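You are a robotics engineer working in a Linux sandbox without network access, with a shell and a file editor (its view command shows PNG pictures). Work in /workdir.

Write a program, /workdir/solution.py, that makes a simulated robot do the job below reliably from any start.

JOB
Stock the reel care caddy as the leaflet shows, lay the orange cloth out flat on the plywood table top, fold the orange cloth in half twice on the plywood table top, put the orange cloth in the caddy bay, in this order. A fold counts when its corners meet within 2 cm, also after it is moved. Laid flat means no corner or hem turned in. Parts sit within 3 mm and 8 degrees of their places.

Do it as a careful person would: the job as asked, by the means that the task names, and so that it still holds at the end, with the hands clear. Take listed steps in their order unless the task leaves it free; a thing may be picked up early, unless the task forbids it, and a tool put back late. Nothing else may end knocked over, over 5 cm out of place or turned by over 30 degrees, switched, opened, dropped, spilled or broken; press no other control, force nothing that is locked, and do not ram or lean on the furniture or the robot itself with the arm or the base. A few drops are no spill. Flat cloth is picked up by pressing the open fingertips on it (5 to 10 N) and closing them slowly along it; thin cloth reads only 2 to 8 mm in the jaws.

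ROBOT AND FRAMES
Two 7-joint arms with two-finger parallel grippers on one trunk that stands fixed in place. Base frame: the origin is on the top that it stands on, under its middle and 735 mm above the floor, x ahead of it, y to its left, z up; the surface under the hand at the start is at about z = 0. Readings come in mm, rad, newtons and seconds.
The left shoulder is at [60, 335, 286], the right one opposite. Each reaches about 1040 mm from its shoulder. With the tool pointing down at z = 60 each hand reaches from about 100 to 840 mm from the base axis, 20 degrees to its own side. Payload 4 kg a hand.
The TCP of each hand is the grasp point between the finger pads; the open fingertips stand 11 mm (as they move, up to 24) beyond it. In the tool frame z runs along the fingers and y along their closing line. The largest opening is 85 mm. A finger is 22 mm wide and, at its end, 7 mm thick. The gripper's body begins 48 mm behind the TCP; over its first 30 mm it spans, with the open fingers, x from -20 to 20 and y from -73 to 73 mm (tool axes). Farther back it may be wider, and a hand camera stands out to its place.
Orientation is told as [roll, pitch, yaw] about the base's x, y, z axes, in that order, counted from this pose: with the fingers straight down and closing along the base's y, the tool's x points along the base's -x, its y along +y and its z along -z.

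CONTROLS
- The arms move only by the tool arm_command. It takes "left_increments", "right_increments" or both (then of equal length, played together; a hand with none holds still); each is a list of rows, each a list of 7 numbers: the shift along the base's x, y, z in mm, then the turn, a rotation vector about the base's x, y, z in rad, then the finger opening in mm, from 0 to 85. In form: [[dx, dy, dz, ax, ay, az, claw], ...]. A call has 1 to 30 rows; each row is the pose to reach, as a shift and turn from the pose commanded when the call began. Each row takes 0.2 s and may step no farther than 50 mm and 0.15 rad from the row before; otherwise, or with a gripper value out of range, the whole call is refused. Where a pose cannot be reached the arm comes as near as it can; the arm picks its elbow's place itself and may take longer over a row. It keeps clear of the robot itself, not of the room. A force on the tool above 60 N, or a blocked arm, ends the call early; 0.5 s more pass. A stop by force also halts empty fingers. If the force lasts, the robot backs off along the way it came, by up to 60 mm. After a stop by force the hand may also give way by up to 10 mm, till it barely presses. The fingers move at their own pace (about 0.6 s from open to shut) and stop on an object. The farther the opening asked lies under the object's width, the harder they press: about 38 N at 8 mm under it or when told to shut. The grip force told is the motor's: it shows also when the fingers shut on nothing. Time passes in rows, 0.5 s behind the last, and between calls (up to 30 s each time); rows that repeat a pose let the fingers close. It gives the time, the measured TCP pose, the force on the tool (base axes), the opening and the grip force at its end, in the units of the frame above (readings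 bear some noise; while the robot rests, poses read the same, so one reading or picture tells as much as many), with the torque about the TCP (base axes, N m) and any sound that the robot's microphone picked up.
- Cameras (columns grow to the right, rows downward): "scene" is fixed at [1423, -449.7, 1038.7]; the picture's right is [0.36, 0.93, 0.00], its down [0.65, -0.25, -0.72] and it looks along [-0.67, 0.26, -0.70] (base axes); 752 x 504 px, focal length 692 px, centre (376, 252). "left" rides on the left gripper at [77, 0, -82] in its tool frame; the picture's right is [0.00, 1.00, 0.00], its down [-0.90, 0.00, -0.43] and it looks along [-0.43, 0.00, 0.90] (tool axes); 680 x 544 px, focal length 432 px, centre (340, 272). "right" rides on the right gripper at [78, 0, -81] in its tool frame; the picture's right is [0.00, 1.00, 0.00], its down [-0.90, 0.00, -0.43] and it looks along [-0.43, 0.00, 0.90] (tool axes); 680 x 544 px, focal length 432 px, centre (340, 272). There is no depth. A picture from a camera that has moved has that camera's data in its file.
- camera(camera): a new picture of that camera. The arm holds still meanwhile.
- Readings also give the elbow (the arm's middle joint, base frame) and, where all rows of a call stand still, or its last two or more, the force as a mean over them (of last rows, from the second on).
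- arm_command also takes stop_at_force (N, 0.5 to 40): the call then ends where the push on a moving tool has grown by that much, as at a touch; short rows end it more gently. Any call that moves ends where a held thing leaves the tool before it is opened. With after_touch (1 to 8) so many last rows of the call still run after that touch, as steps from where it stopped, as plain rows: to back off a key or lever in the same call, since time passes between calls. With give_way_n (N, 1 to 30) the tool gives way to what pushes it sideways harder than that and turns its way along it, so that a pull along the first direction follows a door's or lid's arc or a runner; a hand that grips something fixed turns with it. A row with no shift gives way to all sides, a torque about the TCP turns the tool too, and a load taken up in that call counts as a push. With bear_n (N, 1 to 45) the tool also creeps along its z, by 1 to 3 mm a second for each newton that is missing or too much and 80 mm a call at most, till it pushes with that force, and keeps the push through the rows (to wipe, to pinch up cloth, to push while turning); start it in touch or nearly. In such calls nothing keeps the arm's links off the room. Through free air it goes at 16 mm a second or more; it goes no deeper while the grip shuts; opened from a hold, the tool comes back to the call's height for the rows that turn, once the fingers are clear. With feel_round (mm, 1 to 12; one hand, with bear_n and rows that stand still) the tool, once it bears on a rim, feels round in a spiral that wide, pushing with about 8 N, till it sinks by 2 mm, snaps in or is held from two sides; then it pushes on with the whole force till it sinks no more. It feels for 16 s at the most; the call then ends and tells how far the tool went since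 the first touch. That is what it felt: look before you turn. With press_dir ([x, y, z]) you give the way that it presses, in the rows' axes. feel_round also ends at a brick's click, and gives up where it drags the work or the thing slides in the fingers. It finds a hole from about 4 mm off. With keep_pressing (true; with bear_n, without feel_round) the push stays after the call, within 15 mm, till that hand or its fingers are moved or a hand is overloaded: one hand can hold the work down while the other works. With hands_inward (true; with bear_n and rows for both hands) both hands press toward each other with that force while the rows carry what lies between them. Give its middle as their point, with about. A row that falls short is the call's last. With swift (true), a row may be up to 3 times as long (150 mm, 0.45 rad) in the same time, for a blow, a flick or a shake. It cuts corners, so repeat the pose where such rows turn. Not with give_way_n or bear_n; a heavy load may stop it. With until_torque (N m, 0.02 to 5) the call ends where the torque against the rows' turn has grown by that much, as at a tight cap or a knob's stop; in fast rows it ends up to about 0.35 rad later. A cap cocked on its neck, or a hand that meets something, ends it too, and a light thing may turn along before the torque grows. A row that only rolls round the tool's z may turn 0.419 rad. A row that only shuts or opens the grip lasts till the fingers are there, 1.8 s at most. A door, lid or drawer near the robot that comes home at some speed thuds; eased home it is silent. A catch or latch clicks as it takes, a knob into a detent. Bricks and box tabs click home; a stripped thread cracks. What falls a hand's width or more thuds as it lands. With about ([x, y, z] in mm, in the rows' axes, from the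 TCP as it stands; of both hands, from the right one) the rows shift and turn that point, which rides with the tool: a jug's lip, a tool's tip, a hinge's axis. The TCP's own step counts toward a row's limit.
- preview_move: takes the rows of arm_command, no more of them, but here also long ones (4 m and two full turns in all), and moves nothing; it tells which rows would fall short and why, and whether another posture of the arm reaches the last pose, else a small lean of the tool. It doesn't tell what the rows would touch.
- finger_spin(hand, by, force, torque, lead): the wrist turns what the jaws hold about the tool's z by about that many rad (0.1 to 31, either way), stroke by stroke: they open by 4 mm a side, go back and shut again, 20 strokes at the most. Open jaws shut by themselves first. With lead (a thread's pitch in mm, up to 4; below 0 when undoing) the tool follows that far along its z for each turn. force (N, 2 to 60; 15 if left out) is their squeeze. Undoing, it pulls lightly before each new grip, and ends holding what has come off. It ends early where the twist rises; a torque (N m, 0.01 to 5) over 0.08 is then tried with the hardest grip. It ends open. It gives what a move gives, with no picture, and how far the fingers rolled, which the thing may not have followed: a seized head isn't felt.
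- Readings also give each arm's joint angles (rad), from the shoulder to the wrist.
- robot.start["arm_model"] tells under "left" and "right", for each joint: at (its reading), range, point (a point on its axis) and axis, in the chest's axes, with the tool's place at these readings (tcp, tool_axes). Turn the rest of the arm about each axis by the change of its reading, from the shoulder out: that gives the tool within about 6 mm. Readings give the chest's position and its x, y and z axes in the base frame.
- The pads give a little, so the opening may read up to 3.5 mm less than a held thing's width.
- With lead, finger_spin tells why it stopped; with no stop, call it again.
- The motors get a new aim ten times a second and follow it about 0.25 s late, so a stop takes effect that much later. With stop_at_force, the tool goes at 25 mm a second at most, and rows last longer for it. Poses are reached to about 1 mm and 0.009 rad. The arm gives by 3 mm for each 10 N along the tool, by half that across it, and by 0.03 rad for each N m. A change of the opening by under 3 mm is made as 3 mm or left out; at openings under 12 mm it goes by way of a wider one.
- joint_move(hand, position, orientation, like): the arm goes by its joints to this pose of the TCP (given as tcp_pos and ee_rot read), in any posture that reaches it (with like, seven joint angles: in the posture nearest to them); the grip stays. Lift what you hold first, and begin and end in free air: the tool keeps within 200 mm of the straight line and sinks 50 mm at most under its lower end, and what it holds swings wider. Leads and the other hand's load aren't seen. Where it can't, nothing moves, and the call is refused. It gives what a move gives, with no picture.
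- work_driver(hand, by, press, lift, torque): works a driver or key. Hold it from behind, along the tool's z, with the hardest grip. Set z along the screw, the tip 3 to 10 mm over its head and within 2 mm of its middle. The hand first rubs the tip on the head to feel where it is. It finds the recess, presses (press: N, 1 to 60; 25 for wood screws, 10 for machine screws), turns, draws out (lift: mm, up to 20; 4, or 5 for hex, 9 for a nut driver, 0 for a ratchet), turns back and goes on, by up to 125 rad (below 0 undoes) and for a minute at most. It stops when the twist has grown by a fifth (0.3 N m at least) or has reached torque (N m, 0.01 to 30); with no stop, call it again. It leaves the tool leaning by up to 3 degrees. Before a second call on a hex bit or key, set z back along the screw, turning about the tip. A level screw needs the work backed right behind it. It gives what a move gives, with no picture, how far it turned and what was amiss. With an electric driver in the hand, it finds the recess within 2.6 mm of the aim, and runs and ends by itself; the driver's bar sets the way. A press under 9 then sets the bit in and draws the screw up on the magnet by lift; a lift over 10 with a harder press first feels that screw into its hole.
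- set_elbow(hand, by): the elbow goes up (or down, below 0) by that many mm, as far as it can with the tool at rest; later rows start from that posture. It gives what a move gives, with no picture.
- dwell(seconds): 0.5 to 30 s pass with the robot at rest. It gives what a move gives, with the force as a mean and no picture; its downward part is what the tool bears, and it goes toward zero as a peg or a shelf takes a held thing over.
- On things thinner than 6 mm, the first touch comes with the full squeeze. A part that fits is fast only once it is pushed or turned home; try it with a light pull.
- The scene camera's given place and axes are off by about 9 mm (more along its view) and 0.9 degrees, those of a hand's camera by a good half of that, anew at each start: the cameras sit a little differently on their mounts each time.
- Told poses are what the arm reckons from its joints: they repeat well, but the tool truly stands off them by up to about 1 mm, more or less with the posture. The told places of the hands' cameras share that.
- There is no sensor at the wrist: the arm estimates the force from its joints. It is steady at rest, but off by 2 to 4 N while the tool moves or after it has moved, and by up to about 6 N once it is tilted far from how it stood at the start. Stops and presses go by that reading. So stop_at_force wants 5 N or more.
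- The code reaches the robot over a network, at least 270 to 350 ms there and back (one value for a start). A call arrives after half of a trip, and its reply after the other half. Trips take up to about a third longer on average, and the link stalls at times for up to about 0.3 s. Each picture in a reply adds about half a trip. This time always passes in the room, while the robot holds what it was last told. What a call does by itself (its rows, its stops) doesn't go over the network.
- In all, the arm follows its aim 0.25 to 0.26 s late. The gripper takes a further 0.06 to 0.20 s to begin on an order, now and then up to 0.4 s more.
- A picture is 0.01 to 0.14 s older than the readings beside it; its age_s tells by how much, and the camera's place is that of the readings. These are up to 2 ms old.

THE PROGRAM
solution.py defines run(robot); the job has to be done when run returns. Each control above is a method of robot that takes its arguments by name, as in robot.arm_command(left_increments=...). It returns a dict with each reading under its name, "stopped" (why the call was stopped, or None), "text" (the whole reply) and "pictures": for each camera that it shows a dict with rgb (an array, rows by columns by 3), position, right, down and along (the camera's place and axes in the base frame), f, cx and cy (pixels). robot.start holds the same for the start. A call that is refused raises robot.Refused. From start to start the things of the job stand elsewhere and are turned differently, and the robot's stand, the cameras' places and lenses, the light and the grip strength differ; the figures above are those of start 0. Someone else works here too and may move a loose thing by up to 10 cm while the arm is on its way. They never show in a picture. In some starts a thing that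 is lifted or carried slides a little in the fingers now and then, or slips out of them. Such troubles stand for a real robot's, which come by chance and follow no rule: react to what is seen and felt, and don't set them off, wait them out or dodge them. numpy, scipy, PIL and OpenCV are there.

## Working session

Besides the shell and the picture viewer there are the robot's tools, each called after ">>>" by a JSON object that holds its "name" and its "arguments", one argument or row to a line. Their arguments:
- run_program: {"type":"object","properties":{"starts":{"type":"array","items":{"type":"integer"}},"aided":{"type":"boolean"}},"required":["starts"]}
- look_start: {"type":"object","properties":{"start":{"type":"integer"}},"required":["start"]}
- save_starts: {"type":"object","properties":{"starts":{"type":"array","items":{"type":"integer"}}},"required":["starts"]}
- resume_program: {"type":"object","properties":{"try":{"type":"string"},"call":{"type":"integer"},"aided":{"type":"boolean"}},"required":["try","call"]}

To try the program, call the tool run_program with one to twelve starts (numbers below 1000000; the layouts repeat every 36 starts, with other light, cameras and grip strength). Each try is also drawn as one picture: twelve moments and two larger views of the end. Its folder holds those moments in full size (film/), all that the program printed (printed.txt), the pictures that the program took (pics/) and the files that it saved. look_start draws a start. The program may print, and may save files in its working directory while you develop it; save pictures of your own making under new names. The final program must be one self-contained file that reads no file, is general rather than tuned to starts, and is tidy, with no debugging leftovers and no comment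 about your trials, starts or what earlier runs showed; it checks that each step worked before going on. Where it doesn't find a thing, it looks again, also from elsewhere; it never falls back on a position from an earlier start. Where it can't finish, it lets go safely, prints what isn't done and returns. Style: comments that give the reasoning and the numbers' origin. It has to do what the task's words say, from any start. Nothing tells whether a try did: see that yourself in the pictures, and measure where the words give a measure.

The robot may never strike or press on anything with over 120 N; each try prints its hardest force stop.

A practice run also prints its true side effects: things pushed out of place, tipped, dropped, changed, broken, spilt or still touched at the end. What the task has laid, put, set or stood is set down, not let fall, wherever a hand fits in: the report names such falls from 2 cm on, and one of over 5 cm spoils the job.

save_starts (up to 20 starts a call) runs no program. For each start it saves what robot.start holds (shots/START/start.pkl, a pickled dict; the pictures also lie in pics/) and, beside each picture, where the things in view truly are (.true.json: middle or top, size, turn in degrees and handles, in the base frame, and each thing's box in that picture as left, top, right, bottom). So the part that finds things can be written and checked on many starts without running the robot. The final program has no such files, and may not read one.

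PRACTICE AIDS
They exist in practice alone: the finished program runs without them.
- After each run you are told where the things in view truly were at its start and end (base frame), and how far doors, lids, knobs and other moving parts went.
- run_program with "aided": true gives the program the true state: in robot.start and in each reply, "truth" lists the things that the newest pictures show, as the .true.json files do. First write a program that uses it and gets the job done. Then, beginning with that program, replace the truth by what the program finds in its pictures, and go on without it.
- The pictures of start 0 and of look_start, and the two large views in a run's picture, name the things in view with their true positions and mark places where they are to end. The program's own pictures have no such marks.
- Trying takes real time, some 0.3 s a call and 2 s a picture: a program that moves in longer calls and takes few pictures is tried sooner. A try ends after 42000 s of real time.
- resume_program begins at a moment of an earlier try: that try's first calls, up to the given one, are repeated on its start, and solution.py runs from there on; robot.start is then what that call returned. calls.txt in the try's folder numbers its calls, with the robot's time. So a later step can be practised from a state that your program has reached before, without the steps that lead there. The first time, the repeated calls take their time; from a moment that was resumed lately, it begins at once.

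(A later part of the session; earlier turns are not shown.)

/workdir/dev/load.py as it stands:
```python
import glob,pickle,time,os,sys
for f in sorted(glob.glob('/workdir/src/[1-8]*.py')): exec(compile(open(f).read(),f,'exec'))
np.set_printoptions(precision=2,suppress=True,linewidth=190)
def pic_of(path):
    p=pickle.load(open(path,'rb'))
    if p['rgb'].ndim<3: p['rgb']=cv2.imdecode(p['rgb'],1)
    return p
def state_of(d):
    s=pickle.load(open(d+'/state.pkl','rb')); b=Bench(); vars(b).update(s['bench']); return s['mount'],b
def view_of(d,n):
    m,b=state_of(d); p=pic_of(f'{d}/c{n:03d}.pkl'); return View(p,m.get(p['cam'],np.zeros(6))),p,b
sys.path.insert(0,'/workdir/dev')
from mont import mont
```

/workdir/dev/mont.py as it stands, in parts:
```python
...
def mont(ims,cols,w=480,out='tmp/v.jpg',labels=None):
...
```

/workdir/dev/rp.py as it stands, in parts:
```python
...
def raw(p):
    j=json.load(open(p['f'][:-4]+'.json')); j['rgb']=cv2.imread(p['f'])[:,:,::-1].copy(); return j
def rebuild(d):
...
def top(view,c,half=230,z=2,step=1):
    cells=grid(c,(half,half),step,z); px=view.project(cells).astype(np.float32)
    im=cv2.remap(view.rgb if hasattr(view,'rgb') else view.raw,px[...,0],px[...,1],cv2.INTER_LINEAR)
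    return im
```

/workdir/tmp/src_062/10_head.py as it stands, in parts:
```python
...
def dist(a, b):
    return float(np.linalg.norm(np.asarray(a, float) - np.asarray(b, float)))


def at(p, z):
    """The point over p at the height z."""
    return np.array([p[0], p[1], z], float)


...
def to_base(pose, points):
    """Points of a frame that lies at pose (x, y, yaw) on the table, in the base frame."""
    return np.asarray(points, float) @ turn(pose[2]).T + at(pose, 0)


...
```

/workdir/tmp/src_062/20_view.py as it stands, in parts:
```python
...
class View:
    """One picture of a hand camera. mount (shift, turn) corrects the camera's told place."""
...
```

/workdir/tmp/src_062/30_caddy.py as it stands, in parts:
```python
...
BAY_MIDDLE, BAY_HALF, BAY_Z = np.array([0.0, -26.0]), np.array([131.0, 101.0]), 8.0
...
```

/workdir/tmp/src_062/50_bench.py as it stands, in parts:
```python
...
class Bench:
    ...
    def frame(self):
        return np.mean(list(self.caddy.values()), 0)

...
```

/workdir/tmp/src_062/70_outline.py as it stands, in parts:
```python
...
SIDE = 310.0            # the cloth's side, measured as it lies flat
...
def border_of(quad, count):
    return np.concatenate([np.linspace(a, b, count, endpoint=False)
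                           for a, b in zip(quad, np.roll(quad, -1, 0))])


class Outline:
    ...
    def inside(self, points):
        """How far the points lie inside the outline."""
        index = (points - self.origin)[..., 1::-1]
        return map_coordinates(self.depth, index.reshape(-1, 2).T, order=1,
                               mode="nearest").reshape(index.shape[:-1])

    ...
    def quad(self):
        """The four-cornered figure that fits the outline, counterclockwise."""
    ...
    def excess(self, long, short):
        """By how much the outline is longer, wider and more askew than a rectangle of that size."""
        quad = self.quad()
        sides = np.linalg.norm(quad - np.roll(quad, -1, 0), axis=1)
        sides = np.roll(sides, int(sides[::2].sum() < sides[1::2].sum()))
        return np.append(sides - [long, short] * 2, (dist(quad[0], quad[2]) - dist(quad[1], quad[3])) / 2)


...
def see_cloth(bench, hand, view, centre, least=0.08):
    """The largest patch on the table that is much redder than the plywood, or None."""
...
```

>>> {"name": "run_program", "arguments": {
  "starts": [80,81,82,83,84,85,86,87,88,89]
}}

```text
start 80: the program ran to its end; ended at 1110 s after 441 calls; force stops 0; side effects: none; picture: runs/062_start80/film.png
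truly, at the start (base frame, mm): grease jar middle [515.0, -77.0, 32.0], turned 42.0 degrees; polish jar middle [375.0, -77.0, 36.0], turned -42.0 degrees; cleaner bottle middle [445.0, -80.0, 52.0], turned 0.0 degrees; reel oil bottle middle [540.0, 8.0, 49.0], turned 57.0 degrees; swab tube middle [413.0, 6.0, 49.0], turned -19.0 degrees; wax stick middle [350.0, 3.0, 40.0], turned -57.0 degrees; graphite tube middle [477.0, 10.0, 46.0], turned 19.0 degrees; orange cloth middle [881.0, 63.0, 23.0], its own corners [[817.0, -15.0, 7.0], [889.0, 44.0, 2.0], [927.0, 11.0, 1.0], [799.0, 151.0, 1.0]], 24% lying open; plywood table top top [445.0, -2.0, 0.0], turned 0.0 degrees; caddy bay top [445.0, -28.0, 8.0], turned 0.0 degrees; caddy leaflet middle [409.0, 267.0, 133.0], turned -2.0 degrees; reel care caddy middle [445.0, -2.0, 14.0], turned 0.0 degrees
truly, at the end (base frame, mm): grease jar middle [338.0, 107.0, 32.0], turned 42.0 degrees; polish jar middle [385.0, 106.0, 36.0], turned -42.0 degrees; cleaner bottle middle [429.0, 107.0, 52.0], turned 0.0 degrees; reel oil bottle middle [470.0, 106.0, 49.0], turned 57.0 degrees; swab tube middle [505.0, 106.0, 49.0], turned -13.0 degrees; wax stick middle [536.0, 107.0, 40.0], turned -57.0 degrees; graphite tube middle [564.0, 107.0, 46.0], turned 19.0 degrees; orange cloth middle [465.0, -29.0, 13.0], its own corners [[533.0, -102.0, 22.0], [541.0, -103.0, 22.0], [537.0, -108.0, 11.0], [534.0, -103.0, 9.0]], 25% lying open; plywood table top top [445.0, -2.0, 0.0], turned 0.0 degrees; caddy bay top [445.0, -28.0, 8.0], turned 0.0 degrees; caddy leaflet middle [407.0, 263.0, 133.0], turned -3.0 degrees

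start 81: the program ran to its end; ended at 1533 s after 608 calls; force stops 0; side effects: none; picture: runs/062_start81/film.png
truly, at the start (base frame, mm): grease jar middle [515.0, -77.0, 32.0], turned 42.0 degrees; polish jar middle [375.0, -77.0, 36.0], turned -42.0 degrees; cleaner bottle middle [445.0, -80.0, 52.0], turned 0.0 degrees; reel oil bottle middle [540.0, 8.0, 49.0], turned 57.0 degrees; swab tube middle [413.0, 6.0, 49.0], turned -19.0 degrees; wax stick middle [350.0, 3.0, 40.0], turned -57.0 degrees; graphite tube middle [477.0, 10.0, 46.0], turned 19.0 degrees; orange cloth middle [849.0, 63.0, 20.0], its own corners [[785.0, -15.0, 12.0], [856.0, 33.0, 4.0], [890.0, 32.0, 3.0], [761.0, 161.0, 1.0]], 28% lying open; plywood table top top [445.0, -2.0, 0.0], turned 0.0 degrees; caddy bay top [445.0, -28.0, 8.0], turned 0.0 degrees; caddy leaflet middle [451.0, 268.0, 133.0], turned -1.0 degrees; reel care caddy middle [445.0, -2.0, 14.0], turned 0.0 degrees
truly, at the end (base frame, mm): grease jar middle [339.0, 107.0, 32.0], turned 42.0 degrees; polish jar middle [387.0, 106.0, 36.0], turned -42.0 degrees; cleaner bottle middle [430.0, 106.0, 52.0], turned -6.0 degrees; reel oil bottle middle [470.0, 106.0, 49.0], turned 57.0 degrees; swab tube middle [505.0, 106.0, 49.0], turned -20.0 degrees; wax stick middle [537.0, 106.0, 40.0], turned -57.0 degrees; graphite tube middle [565.0, 105.0, 46.0], turned 19.0 degrees; orange cloth middle [462.0, -33.0, 12.0], its own corners [[538.0, -107.0, 16.0], [542.0, -104.0, 16.0], [537.0, -107.0, 17.0], [536.0, -101.0, 9.0]], 26% lying open; plywood table top top [445.0, -2.0, 0.0], turned 0.0 degrees; caddy bay top [445.0, -28.0, 8.0], turned 0.0 degrees; caddy leaflet middle [451.0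, 268.0, 133.0], turned -1.0 degrees

start 82: the program ran to its end; ended at 1692 s after 605 calls; force stops 0; side effects: none; picture: runs/062_start82/film.png
truly, at the start (base frame, mm): grease jar middle [515.0, -77.0, 32.0], turned 42.0 degrees; polish jar middle [375.0, -77.0, 36.0], turned -42.0 degrees; cleaner bottle middle [445.0, -80.0, 52.0], turned 0.0 degrees; reel oil bottle middle [540.0, 8.0, 49.0], turned 57.0 degrees; swab tube middle [413.0, 6.0, 49.0], turned -19.0 degrees; wax stick middle [350.0, 3.0, 40.0], turned -57.0 degrees; graphite tube middle [477.0, 10.0, 46.0], turned 19.0 degrees; orange cloth middle [872.0, -4.0, 21.0], its own corners [[808.0, -84.0, 10.0], [889.0, -30.0, 2.0], [961.0, -72.0, 8.0], [794.0, 85.0, 1.0]], 24% lying open; plywood table top top [445.0, -2.0, 0.0], turned 0.0 degrees; caddy bay top [445.0, -28.0, 8.0], turned 0.0 degrees; caddy leaflet middle [463.0, 258.0, 133.0], turned -1.0 degrees; reel care caddy middle [445.0, -2.0, 14.0], turned 0.0 degrees
truly, at the end (base frame, mm): grease jar middle [338.0, 106.0, 32.0], turned 42.0 degrees; polish jar middle [385.0, 106.0, 36.0], turned -42.0 degrees; cleaner bottle middle [430.0, 105.0, 52.0], turned 0.0 degrees; reel oil bottle middle [469.0, 107.0, 49.0], turned 57.0 degrees; swab tube middle [505.0, 106.0, 49.0], turned -20.0 degrees; wax stick middle [537.0, 106.0, 40.0], turned -58.0 degrees; graphite tube middle [565.0, 105.0, 46.0], turned 19.0 degrees; orange cloth middle [813.0, -65.0, 4.0], its own corners [[697.0, 98.0, 1.0], [700.0, -218.0, 1.0], [901.0, -209.0, 3.0], [884.0, 61.0, 12.0]], 78% lying open; plywood table top top [445.0, -2.0, 0.0], turned 0.0 degrees; caddy bay top [445.0, -28.0, 8.0], turned 0.0 degrees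; caddy leaflet middle [463.0, 258.0, 133.0], turned -1.0 degrees
Not done: laying the cloth flat, its first fold, its second fold, putting it in the bay (no attempt has passed its checks in time)

start 83: the program ran to its end; ended at 1674 s after 627 calls; force stops 0; side effects: none; picture: runs/062_start83/film.png
truly, at the start (base frame, mm): grease jar middle [515.0, -77.0, 32.0], turned 42.0 degrees; polish jar middle [375.0, -77.0, 36.0], turned -42.0 degrees; cleaner bottle middle [445.0, -80.0, 52.0], turned 0.0 degrees; reel oil bottle middle [540.0, 8.0, 49.0], turned 57.0 degrees; swab tube middle [413.0, 6.0, 49.0], turned -19.0 degrees; wax stick middle [350.0, 3.0, 40.0], turned -57.0 degrees; graphite tube middle [477.0, 10.0, 46.0], turned 19.0 degrees; orange cloth middle [876.0, 31.0, 21.0], its own corners [[833.0, -64.0, 2.0], [873.0, 13.0, 1.0], [1004.0, 14.0, 37.0], [777.0, 134.0, 1.0]], 31% lying open; plywood table top top [445.0, -2.0, 0.0], turned 0.0 degrees; caddy bay top [445.0, -28.0, 8.0], turned 0.0 degrees; caddy leaflet middle [455.0, 267.0, 133.0], turned 1.0 degrees; reel care caddy middle [445.0, -2.0, 14.0], turned 0.0 degrees
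truly, at the end (base frame, mm): grease jar middle [338.0, 107.0, 32.0], turned 42.0 degrees; polish jar middle [385.0, 106.0, 36.0], turned -42.0 degrees; cleaner bottle middle [430.0, 107.0, 52.0], turned -1.0 degrees; reel oil bottle middle [469.0, 106.0, 49.0], turned 57.0 degrees; swab tube middle [505.0, 106.0, 49.0], turned -20.0 degrees; wax stick middle [536.0, 106.0, 40.0], turned -57.0 degrees; graphite tube middle [564.0, 106.0, 46.0], turned 18.0 degrees; orange cloth middle [791.0, -67.0, 2.0], its own corners [[952.0, -220.0, 1.0], [657.0, -209.0, 1.0], [635.0, 88.0, 1.0], [942.0, 93.0, 1.0]], 98% lying open; plywood table top top [445.0, -2.0, 0.0], turned 0.0 degrees; caddy bay top [445.0, -28.0, 8.0], turned 0.0 degrees; caddy leaflet middle [456.0, 264.0, 133.0], turned 1.0 degrees
Not done: laying the cloth flat, its first fold, its second fold, putting it in the bay (no attempt has passed its checks in time)

start 84: the program ran to its end; ended at 842 s after 349 calls; force stops 0; side effects: none; picture: runs/062_start84/film.png
truly, at the start (base frame, mm): grease jar middle [515.0, -77.0, 32.0], turned 42.0 degrees; polish jar middle [375.0, -77.0, 36.0], turned -42.0 degrees; cleaner bottle middle [445.0, -80.0, 52.0], turned 0.0 degrees; reel oil bottle middle [540.0, 8.0, 49.0], turned 57.0 degrees; swab tube middle [413.0, 6.0, 49.0], turned -19.0 degrees; wax stick middle [350.0, 3.0, 40.0], turned -57.0 degrees; graphite tube middle [477.0, 10.0, 46.0], turned 19.0 degrees; orange cloth middle [870.0, -6.0, 19.0], its own corners [[817.0, -95.0, 7.0], [878.0, -32.0, 1.0], [954.0, -48.0, 20.0], [770.0, 82.0, 1.0]], 28% lying open; plywood table top top [445.0, -2.0, 0.0], turned 0.0 degrees; caddy bay top [445.0, -28.0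, 8.0], turned 0.0 degrees; caddy leaflet middle [408.0, 273.0, 133.0], turned -3.0 degrees; reel care caddy middle [445.0, -2.0, 14.0], turned 0.0 degrees
truly, at the end (base frame, mm): grease jar middle [338.0, 107.0, 32.0], turned 38.0 degrees; polish jar middle [386.0, 107.0, 36.0], turned -43.0 degrees; cleaner bottle middle [430.0, 106.0, 52.0], turned -6.0 degrees; reel oil bottle middle [470.0, 106.0, 49.0], turned 57.0 degrees; swab tube middle [505.0, 106.0, 49.0], turned -20.0 degrees; wax stick middle [537.0, 106.0, 40.0], turned -57.0 degrees; graphite tube middle [565.0, 106.0, 46.0], turned 18.0 degrees; orange cloth middle [456.0, -34.0, 12.0], its own corners [[538.0, -99.0, 9.0], [536.0, -98.0, 20.0], [538.0, -104.0, 22.0], [525.0, -106.0, 18.0]], 26% lying open; plywood table top top [445.0, -2.0, 0.0], turned 0.0 degrees; caddy bay top [445.0, -28.0, 8.0], turned 0.0 degrees; caddy leaflet middle [406.0, 272.0, 133.0], turned -1.0 degrees

start 85: the program ran to its end; ended at 1647 s after 614 calls; force stops 0; side effects: none; picture: runs/062_start85/film.png
truly, at the start (base frame, mm): grease jar middle [515.0, -77.0, 32.0], turned 42.0 degrees; polish jar middle [375.0, -77.0, 36.0], turned -42.0 degrees; cleaner bottle middle [445.0, -80.0, 52.0], turned 0.0 degrees; reel oil bottle middle [540.0, 8.0, 49.0], turned 57.0 degrees; swab tube middle [413.0, 6.0, 49.0], turned -19.0 degrees; wax stick middle [350.0, 3.0, 40.0], turned -57.0 degrees; graphite tube middle [477.0, 10.0, 46.0], turned 19.0 degrees; orange cloth middle [904.0, -7.0, 21.0], its own corners [[831.0, -73.0, 6.0], [920.0, -44.0, 2.0], [961.0, -86.0, 1.0], [839.0, 77.0, 1.0]], 23% lying open; plywood table top top [445.0, -2.0, 0.0], turned 0.0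 degrees; caddy bay top [445.0, -28.0, 8.0], turned 0.0 degrees; caddy leaflet middle [459.0, 265.0, 133.0], turned -4.0 degrees; reel care caddy middle [445.0, -2.0, 14.0], turned 0.0 degrees
truly, at the end (base frame, mm): grease jar middle [339.0, 106.0, 32.0], turned 42.0 degrees; polish jar middle [386.0, 106.0, 36.0], turned -43.0 degrees; cleaner bottle middle [431.0, 106.0, 52.0], turned 0.0 degrees; reel oil bottle middle [470.0, 105.0, 49.0], turned 57.0 degrees; swab tube middle [506.0, 105.0, 49.0], turned -20.0 degrees; wax stick middle [537.0, 105.0, 40.0], turned -57.0 degrees; graphite tube middle [565.0, 105.0, 46.0], turned 18.0 degrees; orange cloth middle [792.0, -61.0, 3.0], its own corners [[641.0, 94.0, 4.0], [637.0, -212.0, 5.0], [946.0, -222.0, 1.0], [938.0, 77.0, 18.0]], 96% lying open; plywood table top top [445.0, -2.0, 0.0], turned 0.0 degrees; caddy bay top [445.0, -28.0, 8.0], turned 0.0 degrees; caddy leaflet middle [459.0, 265.0, 133.0], turned -4.0 degrees
Not done: laying the cloth flat, its first fold, its second fold, putting it in the bay (no attempt has passed its checks in time)

start 86: the program ran to its end; ended at 2000 s after 768 calls; force stops 0; side effects: none; picture: runs/062_start86/film.png
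truly, at the start (base frame, mm): grease jar middle [515.0, -77.0, 32.0], turned 42.0 degrees; polish jar middle [375.0, -77.0, 36.0], turned -42.0 degrees; cleaner bottle middle [445.0, -80.0, 52.0], turned 0.0 degrees; reel oil bottle middle [540.0, 8.0, 49.0], turned 57.0 degrees; swab tube middle [413.0, 6.0, 49.0], turned -19.0 degrees; wax stick middle [350.0, 3.0, 40.0], turned -57.0 degrees; graphite tube middle [477.0, 10.0, 46.0], turned 19.0 degrees; orange cloth middle [896.0, 60.0, 21.0], its own corners [[825.0, -6.0, 12.0], [896.0, 38.0, 1.0], [963.0, -32.0, 12.0], [879.0, 176.0, 1.0]], 24% lying open; plywood table top top [445.0, -2.0, 0.0], turned 0.0 degrees; caddy bay top [445.0, -28.0, 8.0], turned 0.0 degrees; caddy leaflet middle [467.0, 275.0, 133.0], turned 0.0 degrees; reel care caddy middle [445.0, -2.0, 14.0], turned 0.0 degrees
truly, at the end (base frame, mm): grease jar middle [332.0, 106.0, 32.0], turned 42.0 degrees; polish jar middle [380.0, 106.0, 36.0], turned -42.0 degrees; cleaner bottle middle [424.0, 106.0, 52.0], turned 0.0 degrees; reel oil bottle middle [464.0, 107.0, 49.0], turned 57.0 degrees; swab tube middle [499.0, 106.0, 49.0], turned -19.0 degrees; wax stick middle [531.0, 106.0, 40.0], turned -57.0 degrees; graphite tube middle [558.0, 107.0, 46.0], turned 19.0 degrees; orange cloth middle [454.0, -29.0, 12.0], its own corners [[535.0, 41.0, 16.0], [534.0, 38.0, 9.0], [522.0, 40.0, 18.0], [524.0, 48.0, 15.0]], 27% lying open; plywood table top top [445.0, -2.0, 0.0], turned 0.0 degrees; caddy bay top [440.0, -28.0, 8.0], turned 0.0 degrees; caddy leaflet middle [467.0, 275.0, 133.0], turned 0.0 degrees

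start 87: the program ran to its end; ended at 996 s after 382 calls; force stops 0; side effects: none; picture: runs/062_start87/film.png
truly, at the start (base frame, mm): grease jar middle [310.0, -206.0, 32.0], turned -3.0 degrees; polish jar middle [211.0, -107.0, 36.0], turned -87.0 degrees; cleaner bottle middle [258.0, -159.0, 52.0], turned -45.0 degrees; reel oil bottle middle [388.0, -164.0, 49.0], turned 12.0 degrees; swab tube middle [296.0, -76.0, 49.0], turned -64.0 degrees; wax stick middle [250.0, -33.0, 40.0], turned -102.0 degrees; graphite tube middle [344.0, -118.0, 46.0], turned -26.0 degrees; orange cloth middle [617.0, -402.0, 21.0], its own corners [[527.0, -444.0, 5.0], [609.0, -433.0, 1.0], [697.0, -499.0, 40.0], [618.0, -274.0, 1.0]], 30% lying open; plywood table top top [313.0, -104.0, 0.0], turned -45.0 degrees; caddy bay top [295.0, -122.0, 8.0], turned -45.0 degrees; caddy leaflet middle [472.0, 108.0, 133.0], turned -42.0 degrees; reel care caddy middle [313.0, -104.0, 14.0], turned -45.0 degrees
truly, at the end (base frame, mm): grease jar middle [314.0, 49.0, 32.0], turned -3.0 degrees; polish jar middle [348.0, 13.0, 36.0], turned -87.0 degrees; cleaner bottle middle [379.0, -17.0, 52.0], turned -45.0 degrees; reel oil bottle middle [408.0, -45.0, 49.0], turned 12.0 degrees; swab tube middle [432.0, -71.0, 49.0], turned -63.0 degrees; wax stick middle [454.0, -93.0, 40.0], turned -102.0 degrees; graphite tube middle [474.0, -113.0, 46.0], turned -26.0 degrees; orange cloth middle [296.0, -130.0, 14.0], its own corners [[296.0, -233.0, 13.0], [316.0, -195.0, 9.0], [296.0, -234.0, 9.0], [295.0, -235.0, 11.0]], 24% lying open; plywood table top top [313.0, -104.0, 0.0], turned -45.0 degrees; caddy bay top [295.0, -123.0, 8.0], turned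 -45.0 degrees

start 88: the program ran to its end; ended at 1084 s after 434 calls; force stops 0; side effects: none; picture: runs/062_start88/film.png
truly, at the start (base frame, mm): grease jar middle [515.0, -77.0, 32.0], turned 42.0 degrees; polish jar middle [375.0, -77.0, 36.0], turned -42.0 degrees; cleaner bottle middle [445.0, -80.0, 52.0], turned 0.0 degrees; reel oil bottle middle [540.0, 8.0, 49.0], turned 57.0 degrees; swab tube middle [413.0, 6.0, 49.0], turned -19.0 degrees; wax stick middle [350.0, 3.0, 40.0], turned -57.0 degrees; graphite tube middle [477.0, 10.0, 46.0], turned 19.0 degrees; orange cloth middle [903.0, 50.0, 21.0], its own corners [[841.0, -41.0, 5.0], [916.0, 22.0, 1.0], [1020.0, 24.0, 45.0], [823.0, 160.0, 1.0]], 30% lying open; plywood table top top [445.0, -2.0, 0.0], turned 0.0 degrees; caddy bay top [445.0, -28.0, 8.0], turned 0.0 degrees; caddy leaflet middle [439.0, 265.0, 133.0], turned 2.0 degrees; reel care caddy middle [445.0, -2.0, 14.0], turned 0.0 degrees
truly, at the end (base frame, mm): grease jar middle [338.0, 107.0, 32.0], turned 121.0 degrees; polish jar middle [385.0, 107.0, 36.0], turned -42.0 degrees; cleaner bottle middle [429.0, 107.0, 52.0], turned 0.0 degrees; reel oil bottle middle [470.0, 105.0, 49.0], turned 57.0 degrees; swab tube middle [505.0, 107.0, 49.0], turned -19.0 degrees; wax stick middle [537.0, 106.0, 40.0], turned -25.0 degrees; graphite tube middle [565.0, 107.0, 46.0], turned 18.0 degrees; orange cloth middle [451.0, -31.0, 17.0], its own corners [[538.0, 46.0, 10.0], [534.0, 44.0, 9.0], [444.0, 24.0, 9.0], [537.0, 32.0, 12.0]], 25% lying open; plywood table top top [445.0, -2.0, 0.0], turned 0.0 degrees; caddy bay top [445.0, -28.0, 8.0], turned 0.0 degrees; caddy leaflet middle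 [439.0, 265.0, 133.0], turned 2.0 degrees

start 89: the program ran to its end; ended at 1819 s after 724 calls; force stops 0; side effects: none; picture: runs/062_start89/film.png
truly, at the start (base frame, mm): grease jar middle [515.0, -77.0, 32.0], turned 42.0 degrees; polish jar middle [375.0, -77.0, 36.0], turned -42.0 degrees; cleaner bottle middle [445.0, -80.0, 52.0], turned 0.0 degrees; reel oil bottle middle [540.0, 8.0, 49.0], turned 57.0 degrees; swab tube middle [413.0, 6.0, 49.0], turned -19.0 degrees; wax stick middle [350.0, 3.0, 40.0], turned -57.0 degrees; graphite tube middle [477.0, 10.0, 46.0], turned 19.0 degrees; orange cloth middle [885.0, -16.0, 20.0], its own corners [[817.0, -101.0, 1.0], [888.0, -43.0, 1.0], [982.0, -60.0, 44.0], [839.0, 118.0, 1.0]], 30% lying open; plywood table top top [445.0, -2.0, 0.0], turned 0.0 degrees; caddy bay top [445.0, -28.0, 8.0], turned 0.0 degrees; caddy leaflet middle [429.0, 280.0, 133.0], turned 2.0 degrees; reel care caddy middle [445.0, -2.0, 14.0], turned 0.0 degrees
truly, at the end (base frame, mm): grease jar middle [338.0, 107.0, 32.0], turned 42.0 degrees; polish jar middle [386.0, 106.0, 36.0], turned -42.0 degrees; cleaner bottle middle [430.0, 107.0, 52.0], turned 0.0 degrees; reel oil bottle middle [470.0, 106.0, 49.0], turned 57.0 degrees; swab tube middle [505.0, 106.0, 49.0], turned -20.0 degrees; wax stick middle [537.0, 105.0, 40.0], turned -57.0 degrees; graphite tube middle [564.0, 105.0, 46.0], turned 18.0 degrees; orange cloth middle [455.0, -26.0, 15.0], its own corners [[527.0, 46.0, 9.0], [529.0, 45.0, 10.0], [530.0, 51.0, 11.0], [523.0, 40.0, 21.0]], 25% lying open; plywood table top top [445.0, -2.0, 0.0], turned 0.0 degrees; caddy bay top [445.0, -28.0, 8.0], turned 0.0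 degrees; caddy leaflet middle [431.0, 284.0, 133.0], turned 1.0 degrees
```

```bash
cd /workdir; cmp solution.py tmp/solution_062.py && echo same; ls runs | tail -12; cat dev/tl.py | head -70
```

```text
same
061_start78
061_start79
062_start80
062_start81
062_start82
062_start83
062_start84
062_start85
062_start86
062_start87
062_start88
062_start89
exec(open('/workdir/dev/rp.py').read())
def timeline(d):
    P,m,b=rebuild(d); out=[]
    # stocking ends with the last low picture
    first=max(k for k,p in enumerate(P) if p['t']<700 and 150<json.load(open(p['f'][:-4]+'.json'))['position'][2]<230 and abs(from_base(b.frame(),json.load(open(p['f'][:-4]+'.json'))['position'])[0])<200 and json.load(open(p['f'][:-4]+'.json'))['position'][2]<225)+1
    k=first
    while k<len(P):
        p=P[k]; v=View(raw(p),m[p['cam']]); z=v.told[0][2]; k+=1
        c=v.on_level(np.array([340,190.]),0)
        if z<300:
            out.append(dict(p,kind='curl',c=c)); continue
        b.find_edge(p['cam'],v)
        ol=see_cloth(b,p['cam'],v,c)
        if ol is None: out.append(dict(p,kind='none',c=c,z=z)); continue
        ol=see_cloth(b,p['cam'],v,ol.centre) or ol
        out.append(dict(p,kind='look',c=ol.centre,z=z,ol=ol))
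    return out,m,b
if __name__=='__main__':
  for d in sys.argv[1:]:
    T,m,b=timeline(d); ims=[]; labs=[]; print(d); nc=0
    for e in T:
        if e['kind']=='curl': nc+=1; continue
        if nc: print('     curls',nc); nc=0
        v=View(raw(e),m[e['cam']]); im=top(v,e['c'],230)[::-1,:,::-1].copy(); s=''
        if e['kind']=='look':
            ol=e['ol']; a=ol.area/SIDE**2
            if a>0.75: s='hems %d flat %d lack %.0f faults %s'%(ol.hems_lie_out(),ol.is_flat(),(dist(*ol.quad()[::2])-dist(*ol.quad()[1::2]))/2,[int(f[2]) for f in ol.turned_in()])
            elif 0.42<a<0.62: s='excess %s dent %.0f'%(ol.excess(SIDE,SIDE/2).round(),ol.inside(border_of(ol.quad(),50)).min())
            elif 0.22<a<0.32: s='excess %s dent %.0f'%(ol.excess(SIDE/2,SIDE/2).round(),ol.inside(border_of(ol.quad(),50)).min())
            print('  #%d t%d z%d a%.2f %s %s %s'%(e['n'],e['t'],e['z'],a,'' if ol.whole else 'PART',e['c'][:2].round(),s))
        else: print('  #%d t%d z%d none'%(e['n'],e['t'],e['z']))
        ims.append(im); labs.append('#%d t%d z%d'%(e['n'],e['t'],e['z']))
    mont(ims,8,230,'tmp/tl_%s.jpg'%d.split('start')[-1],labs)
```

```bash
cd /workdir; (timeout 170 python3 dev/tl.py runs/062_start87 runs/062_start82 runs/062_start85 > tmp/tlA.txt 2>&1 &) ; timeout 170 python3 dev/tl.py runs/062_start88 runs/062_start83 > tmp/tlB.txt 2>&1; sleep 20; cat tmp/tlA.txt tmp/tlB.txt
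```

```text
runs/062_start87
     curls 1
  #138 t329 z555 a0.30  [ 651. -390.] excess [ 37.  60.  26. -37.  -2.] dent -23
  #160 t398 z555 a0.48  [ 513. -446.] excess [  86.  108. -212.   60.  -16.] dent -41
  #182 t468 z555 a0.66  [ 484. -377.] 
  #201 t523 z555 a0.97 PART [ 513. -421.] hems 1 flat 0 lack -3 faults [7]
  #203 t525 z594 a0.97  [ 512. -421.] hems 1 flat 0 lack -1 faults [10]
  #209 t540 z554 a1.01 PART [ 507. -422.] hems 1 flat 0 lack 2 faults [10]
  #211 t542 z595 a1.01  [ 507. -422.] hems 1 flat 0 lack 2 faults [11]
  #231 t602 z554 a0.99  [ 515. -399.] hems 1 flat 0 lack -6 faults [8]
  #237 t616 z555 a1.02  [ 507. -399.] hems 1 flat 0 lack -2 faults [10]
  #252 t665 z555 a0.84  [ 562. -392.] hems 0 flat 0 lack 3 faults [10]
  #258 t680 z555 a0.85  [ 561. -391.] hems 0 flat 0 lack 2 faults []
  #276 t737 z555 a1.01 PART [ 514. -397.] hems 1 flat 0 lack 6 faults []
  #279 t742 z595 a1.01 PART [ 514. -396.] hems 1 flat 0 lack 6 faults []
  #281 t744 z595 a1.01  [ 514. -397.] hems 1 flat 1 lack 6 faults []
  #288 t765 z554 a1.03 PART [ 514. -397.] hems 1 flat 0 lack -1 faults []
  #290 t767 z595 a1.03 PART [ 514. -396.] hems 1 flat 0 lack -1 faults []
  #292 t770 z594 a1.03  [ 514. -397.] hems 1 flat 1 lack -0 faults []
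     curls 8
  #329 t848 z395 a0.52 PART [ 492. -452.] excess [4. 1. 7. 2. 0.] dent -2
  #331 t851 z594 a0.52  [ 492. -452.] excess [4. 1. 6. 2. 0.] dent -2
  #341 t879 z355 a0.51  [ 438. -590.] excess [-0.  1.  5.  1. -2.] dent -2
  #348 t893 z354 a0.51  [ 435. -593.] excess [ 2.  2. -6.  1.  3.] dent -2
  #359 t924 z315 a0.27  [ 491. -534.] excess [6. 5. 8. 5. 2.] dent -9
  #361 t929 z355 none
  #369 t952 z354 a0.27  [ 329. -596.] excess [ 9.  5.  5.  8. -3.] dent -9
  #381 t991 z315 a0.25  [ 297. -128.] excess [-6. -0. 11.  2. -2.] dent -6
runs/062_start82
     curls 1
  #140 t321 z560 a0.22  [872.  18.] 
  #153 t358 z560 a0.29  [880.  16.] excess [ 52.  76.  31. -59.  -2.] dent -26
  #168 t406 z559 a0.36  [784. -42.] 
  #190 t474 z559 a0.78  [ 791. -153.] hems 0 flat 0 lack 15 faults [18]
  #210 t527 z559 a0.89  [758. -54.] hems 0 flat 0 lack -17 faults [15]
  #229 t584 z559 a0.42 PART [ 878. -183.] excess [ -19.   99.   33. -122.  -35.] dent -29
  #231 t587 z598 a0.43  [ 878. -185.] excess [ -32.  122.   68. -114.  -67.] dent -69
  #252 t647 z559 a0.36  [715. -11.] 
  #264 t682 z560 a0.36  [717. -11.] 
  #279 t728 z559 a0.34  [778. -20.] 
  #298 t797 z558 a0.38  [ 795. -150.] 
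  #319 t860 z559 a0.74  [754. -33.] 
  #338 t918 z559 a0.55 PART [703. -64.] excess [-24.  -2. -63. 190. -90.] dent -33
  #340 t921 z599 a0.54  [703. -65.] excess [-30.   5. -63. 187. -92.] dent -32
  #360 t972 z559 a0.95  [800. -73.] hems 1 flat 0 lack -9 faults [13, 30]
  #369 t994 z558 a0.99 PART [816. -94.] hems 1 flat 0 lack -9 faults [14]
  #371 t997 z599 a0.99  [816. -93.] hems 1 flat 0 lack -10 faults [14]
  #376 t1011 z562 a0.99 PART [ 834. -111.] hems 1 flat 0 lack -10 faults [14]
  #378 t1013 z599 a0.99  [ 834. -111.] hems 1 flat 0 lack -10 faults [14]
  #396 t1064 z559 a0.97  [768. -53.] hems 1 flat 0 lack -17 faults [31]
  #401 t1078 z560 a1.00 PART [783. -65.] hems 1 flat 0 lack -10 faults [13]
  #403 t1081 z600 a1.00  [783. -65.] hems 1 flat 0 lack -10 faults [14]
  #408 t1095 z561 a1.00 PART [801. -81.] hems 1 flat 0 lack -10 faults [13]
  #410 t1097 z599 a1.00  [801. -82.] hems 1 flat 0 lack -10 faults [13]
  #424 t1141 z558 a0.83  [801. -61.] hems 0 flat 0 lack -22 faults [15]
  #442 t1190 z559 a0.32  [803.  85.] 
  #460 t1267 z559 a0.26  [652. -71.] excess [113. -92. 194. -29.  17.] dent -30
  #479 t1334 z560 a0.52 PART [884. -74.] excess [-150.   96.  131.   47.  -10.] dent -42
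  #481 t1336 z599 a0.52  [884. -73.] excess [-143.   97.  128.   36.   -6.] dent -38
  #501 t1389 z559 a0.90 PART [741. -95.] hems 0 flat 0 lack 22 faults [20, 15]
  #503 t1391 z600 a0.91  [739. -96.] hems 0 flat 0 lack -15 faults [14, 14]
  #521 t1450 z559 a0.91  [763. -43.] hems 0 flat 0 lack 2 faults [22, 19]
  #540 t1501 z560 a0.97  [779. -47.] hems 1 flat 0 lack 9 faults [15]
  #545 t1515 z563 a1.00  [792. -36.] hems 1 flat 0 lack 1 faults [13]
  #559 t1558 z559 a0.82  [793. -77.] hems 0 flat 0 lack 4 faults [15, 3, 13]
  #565 t1576 z560 a0.83  [793. -75.] hems 0 flat 0 lack 2 faults [16]
  #583 t1626 z559 a1.00  [783. -47.] hems 1 flat 0 lack 1 faults [9, 6]
  #589 t1642 z559 a1.01  [798. -65.] hems 1 flat 1 lack -1 faults []
runs/062_start85
     curls 1
  #142 t320 z559 a0.22  [912.   1.] excess [ 19. -31.   6.  24. -24.] dent -39
  #164 t378 z559 a0.44 PART [697. -86.] excess [  -8.  -26. -103.   75.  -47.] dent -23
  #166 t380 z599 a0.43  [699. -86.] excess [  -8.  -28. -103.   75.  -48.] dent -22
  #184 t437 z559 a0.56  [708. -12.] excess [ -7. 127.  22. -20. -77.] dent -20
  #204 t491 z559 a0.37 PART [ 740. -184.] 
  #206 t494 z599 a0.37  [ 741. -183.] 
  #218 t533 z559 a0.35  [ 729. -185.] 
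  #233 t577 z559 a0.37  [825. -71.] 
  #256 t637 z559 a0.33  [660. -15.] 
  #274 t690 z560 a0.41 PART [881. -62.] 
  #276 t693 z599 a0.41  [881. -62.] 
  #296 t748 z560 a0.69  [756. -68.] 
  #310 t789 z559 a0.65  [766. -96.] 
  #325 t836 z559 a0.46  [788. -17.] excess [  87.   29. -132.   49.  -27.] dent -49
  #345 t894 z559 a0.60 PART [725. -82.] excess [-52.  30. -25.  94. -28.] dent -18
  #347 t897 z599 a0.60  [726. -81.] excess [-56.  31. -21.  95. -32.] dent -14
  #367 t962 z558 a0.87  [751. -16.] hems 0 flat 0 lack 10 faults [19, 21]
  #386 t1016 z559 a0.96  [ 796. -103.] hems 0 flat 0 lack 11 faults [17]
  #405 t1066 z559 a0.93  [779. -45.] hems 0 flat 0 lack -5 faults [5]
  #424 t1118 z559 a0.96  [791. -78.] hems 1 flat 0 lack -6 faults [12]
  #430 t1134 z560 a0.98  [775. -61.] hems 1 flat 0 lack -1 faults [13]
  #446 t1184 z559 a0.85  [787. -64.] hems 0 flat 0 lack -1 faults [14]
  #451 t1196 z560 a0.86  [787. -64.] hems 0 flat 0 lack -0 faults [12]
  #470 t1248 z559 a1.00  [795. -66.] hems 1 flat 0 lack -8 faults [15]
  #475 t1261 z560 a1.02  [815. -49.] hems 1 flat 0 lack -4 faults [16]
  #493 t1309 z559 a1.00  [776. -47.] hems 1 flat 0 lack -8 faults [15]
  #498 t1324 z563 a1.01  [794. -30.] hems 1 flat 0 lack -5 faults [18]
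  #512 t1365 z560 a0.86  [794. -70.] hems 0 flat 0 lack 7 faults [18]
  #517 t1379 z559 a0.89  [765. -35.] hems 0 flat 0 lack -2 faults [19]
  #535 t1427 z560 a0.97  [773. -46.] hems 1 flat 0 lack -6 faults [16, 20]
  #543 t1448 z562 a0.99  [772. -46.] hems 1 flat 0 lack 1 faults [15]
  #548 t1461 z560 a1.01  [770. -42.] hems 1 flat 0 lack 4 faults [16]
  #567 t1512 z559 a0.97  [791. -63.] hems 1 flat 0 lack 1 faults [19]
  #572 t1526 z559 a1.01  [770. -38.] hems 1 flat 0 lack -2 faults [21]
  #588 t1572 z559 a0.84  [794. -39.] hems 0 flat 0 lack -0 faults [15]
  #593 t1588 z559 a0.85  [794. -39.] hems 0 flat 0 lack -1 faults [12]
runs/062_start88
     curls 1
  #181 t416 z559 a0.30  [921.  80.] excess [ 39.  63.  11. -25.  12.] dent -26
  #202 t476 z559 a0.56  [ 780. -202.] excess [   1.  127. -123.   33.   -6.] dent -23
  #220 t525 z559 a0.98  [773. -51.] hems 1 flat 1 lack 11 faults []
  #227 t545 z559 a1.01  [774. -53.] hems 1 flat 1 lack 3 faults []
     curls 8
  #263 t627 z399 a0.51 PART [732. -49.] excess [ 0.  9. 12. -7. -1.] dent -13
  #265 t630 z599 a0.51  [731. -49.] excess [ 2.  8.  8. -7. -0.] dent -9
  #267 t633 z559 a0.51  [732. -49.] excess [ 2.  8.  9. -7. -0.] dent -10
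  #285 t681 z559 a0.51  [703. -47.] excess [ 28.  65. -74. -13. -30.] dent -21
  #303 t734 z559 a0.99  [784. -56.] hems 1 flat 1 lack 4 faults []
  #310 t752 z560 a1.01  [782. -54.] hems 1 flat 1 lack 3 faults []
     curls 8
  #333 t801 z559 a1.02  [773. -53.] hems 1 flat 1 lack 2 faults []
  #340 t824 z558 a0.99  [772. -61.] hems 1 flat 1 lack -4 faults []
  #370 t920 z399 a0.51  [831. -94.] excess [ 5.  3.  9. -3. -1.] dent -6
  #378 t939 z359 a0.52 PART [ 692. -255.] excess [ 9.  1.  7. -1.  2.] dent -7
  #380 t942 z600 a0.51  [ 692. -255.] excess [ 8.  1.  6. -2.  2.] dent -7
  #387 t956 z359 a0.51  [ 696. -260.] excess [ 4.  2.  9. -1. -1.] dent -6
  #398 t985 z318 a0.26  [ 696. -177.] excess [ 2.  3.  6.  0. -3.] dent -5
  #400 t990 z360 none
  #408 t1013 z359 a0.26  [ 608. -334.] excess [ 6. -0.  1.  1.  4.] dent -6
  #415 t1027 z359 a0.26  [ 590. -341.] excess [ 6.  0.  0.  0. -4.] dent -8
  #422 t1041 z358 a0.26  [ 589. -336.] excess [ 7. -0.  1.  1.  4.] dent -9
  #433 t1079 z320 a0.24  [458. -25.] excess [ 13.   7. -13. -10.  16.] dent -11
runs/062_start83
     curls 1
  #142 t320 z559 a0.30  [888.  64.] excess [ 44.  53.  25. -41.  22.] dent -19
  #162 t375 z559 a0.55  [718. -67.] excess [-105.    4.   -1.  140.    1.] dent -25
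  #184 t435 z559 a0.98  [797. -60.] hems 1 flat 1 lack -8 faults []
  #191 t455 z559 a1.01  [797. -61.] hems 1 flat 1 lack -1 faults []
     curls 8
  #232 t562 z399 a0.51 PART [826. -97.] excess [ 6.  2.  6. -1.  1.] dent -5
  #234 t565 z600 a0.51  [825. -98.] excess [ 6.  1.  4. -1.  2.] dent -5
  #242 t585 z359 a0.51 PART [ 678. -257.] excess [ 9.  1. -1. -0.  1.] dent -3
  #244 t588 z599 a0.51  [ 678. -257.] excess [ 9.  1. -2. -0.  1.] dent -3
  #255 t621 z319 a0.27  [ 682. -174.] excess [ 7.  6.  4.  6. -4.] dent -8
  #257 t625 z360 none
  #265 t648 z358 a0.27  [ 594. -336.] excess [ 4.  3.  6.  6. -3.] dent -7
  #276 t687 z319 a0.22  [455. -13.] 
  #278 t690 z560 a0.22  [455. -12.] excess [  4. -28.   7. -19.   8.] dent -6
  #295 t749 z559 a0.31  [769. -71.] excess [128.  15. 121. -59.  53.] dent -63
  #318 t817 z560 a0.44  [791. -57.] excess [-83.  72.   6. -53.  15.] dent -22
  #338 t873 z559 a0.69  [759. -44.] 
  #359 t933 z560 a0.77 PART [730. -15.] hems 0 flat 0 lack -22 faults [15]
  #361 t936 z599 a0.77  [731. -15.] hems 0 flat 0 lack -21 faults [15]
  #381 t990 z559 a0.86  [793. -92.] hems 0 flat 0 lack -1 faults [17]
  #399 t1046 z559 a0.97  [752. -28.] hems 1 flat 0 lack -2 faults [14]
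  #419 t1107 z559 a0.95  [748.  -7.] hems 0 flat 0 lack -3 faults [13, 25]
  #439 t1163 z559 a0.92  [ 799. -123.] hems 0 flat 0 lack 6 faults [14]
  #457 t1210 z559 a0.96  [767. -40.] hems 1 flat 0 lack -2 faults [15]
  #462 t1224 z561 a0.97  [768. -41.] hems 1 flat 0 lack 0 faults [17]
  #477 t1271 z559 a0.84  [803. -50.] hems 0 flat 0 lack -3 faults [14, 20]
  #482 t1282 z558 a0.84  [802. -51.] hems 0 flat 0 lack -1 faults [13, 20]
  #500 t1331 z558 a0.88  [760. -29.] hems 0 flat 0 lack 1 faults [4, -1]
  #519 t1381 z559 a0.90  [777. -41.] hems 0 flat 0 lack -7 faults [11]
  #540 t1437 z558 a0.88  [763. -51.] hems 0 flat 0 lack -36 faults [16]
  #561 t1492 z560 a0.95 PART [ 801. -124.] hems 0 flat 0 lack -9 faults [21]
  #563 t1495 z599 a0.95  [ 801. -124.] hems 0 flat 0 lack -9 faults [21]
  #577 t1537 z560 a0.90  [780. -47.] hems 0 flat 0 lack -3 faults [14]
  #582 t1549 z559 a0.91  [779. -47.] hems 0 flat 0 lack -2 faults [13, 13]
  #600 t1597 z559 a0.97  [775. -51.] hems 1 flat 0 lack -7 faults [13]
  #606 t1612 z558 a0.98  [774. -51.] hems 1 flat 0 lack -5 faults [11]
```

```bash
cd /workdir; cat > tmp/last.py <<'EOF'
exec(open('/workdir/dev/rp.py').read())
ims=[];labs=[]
for d in sys.argv[2:]:
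    try:
        P,m,b=rebuild(d); p=P[-1]; v=View(raw(p),m[p['cam']]); c=to_base(b.frame(),at(BAY_MIDDLE,0))
        ol=see_cloth(b,p['cam'],v,c)
        if ol is None or dist(ol.centre,c)>60: print(d,'not in bay'); continue
        print(d,'z%d a%.3f'%(v.told[0][2],ol.area/SIDE**2),ol.excess(SIDE/2,SIDE/2).round(),'dent %.0f'%ol.inside(border_of(ol.quad(),50)).min(),flush=True)
        ims.append(top(v,ol.centre,130)[::-1,:,::-1].copy()); labs.append(d[5:])
    except Exception as e: print(d,'ERR',e)
mont(ims,4,400,sys.argv[1],labs)
EOF
(timeout 150 python3 tmp/last.py tmp/b.jpg runs/061_start69 runs/061_start73 runs/061_start74 runs/061_start75 runs/061_start76 runs/061_start77 > tmp/lB.txt 2>&1 &); timeout 150 python3 tmp/last.py tmp/a.jpg runs/062_start80 runs/062_start81 runs/062_start84 runs/062_start86 runs/062_start89 runs/062_start87 runs/062_start88; sleep 2; cat tmp/lB.txt
```

```text
runs/062_start80 z599 a0.262 [ 7. -4.  4.  5. -3.] dent -10
runs/062_start81 z319 a0.278 [10.  4. 12. 10. -0.] dent -16
runs/062_start84 z319 a0.261 [ 5.  1.  1.  2. -2.] dent -4
runs/062_start86 z600 a0.261 [4. 1. 3. 3. 0.] dent -4
runs/062_start89 z600 a0.247 [  1.  -0.   4. -12.  -3.] dent -5
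runs/062_start87 z315 a0.255 [-6. -0. 11.  2. -2.] dent -6
runs/062_start88 z320 a0.244 [ 13.   7. -13. -10.  15.] dent -10
runs/061_start69 z319 a0.261 [5. 2. 3. 2. 4.] dent -6
runs/061_start73 z319 a0.258 [ 0.  2.  7. -2. -0.] dent -5
runs/061_start74 z599 a0.254 [ 5. -4.  4. -2.  1.] dent -6
runs/061_start75 z600 a0.249 [ 5. -0. -5. -5.  0.] dent -6
runs/061_start76 z599 a0.266 [10.  5.  4. -1. -5.] dent -4
runs/061_start77 z319 a0.255 [-3.  1. 11. -2. -5.] dent -7
```

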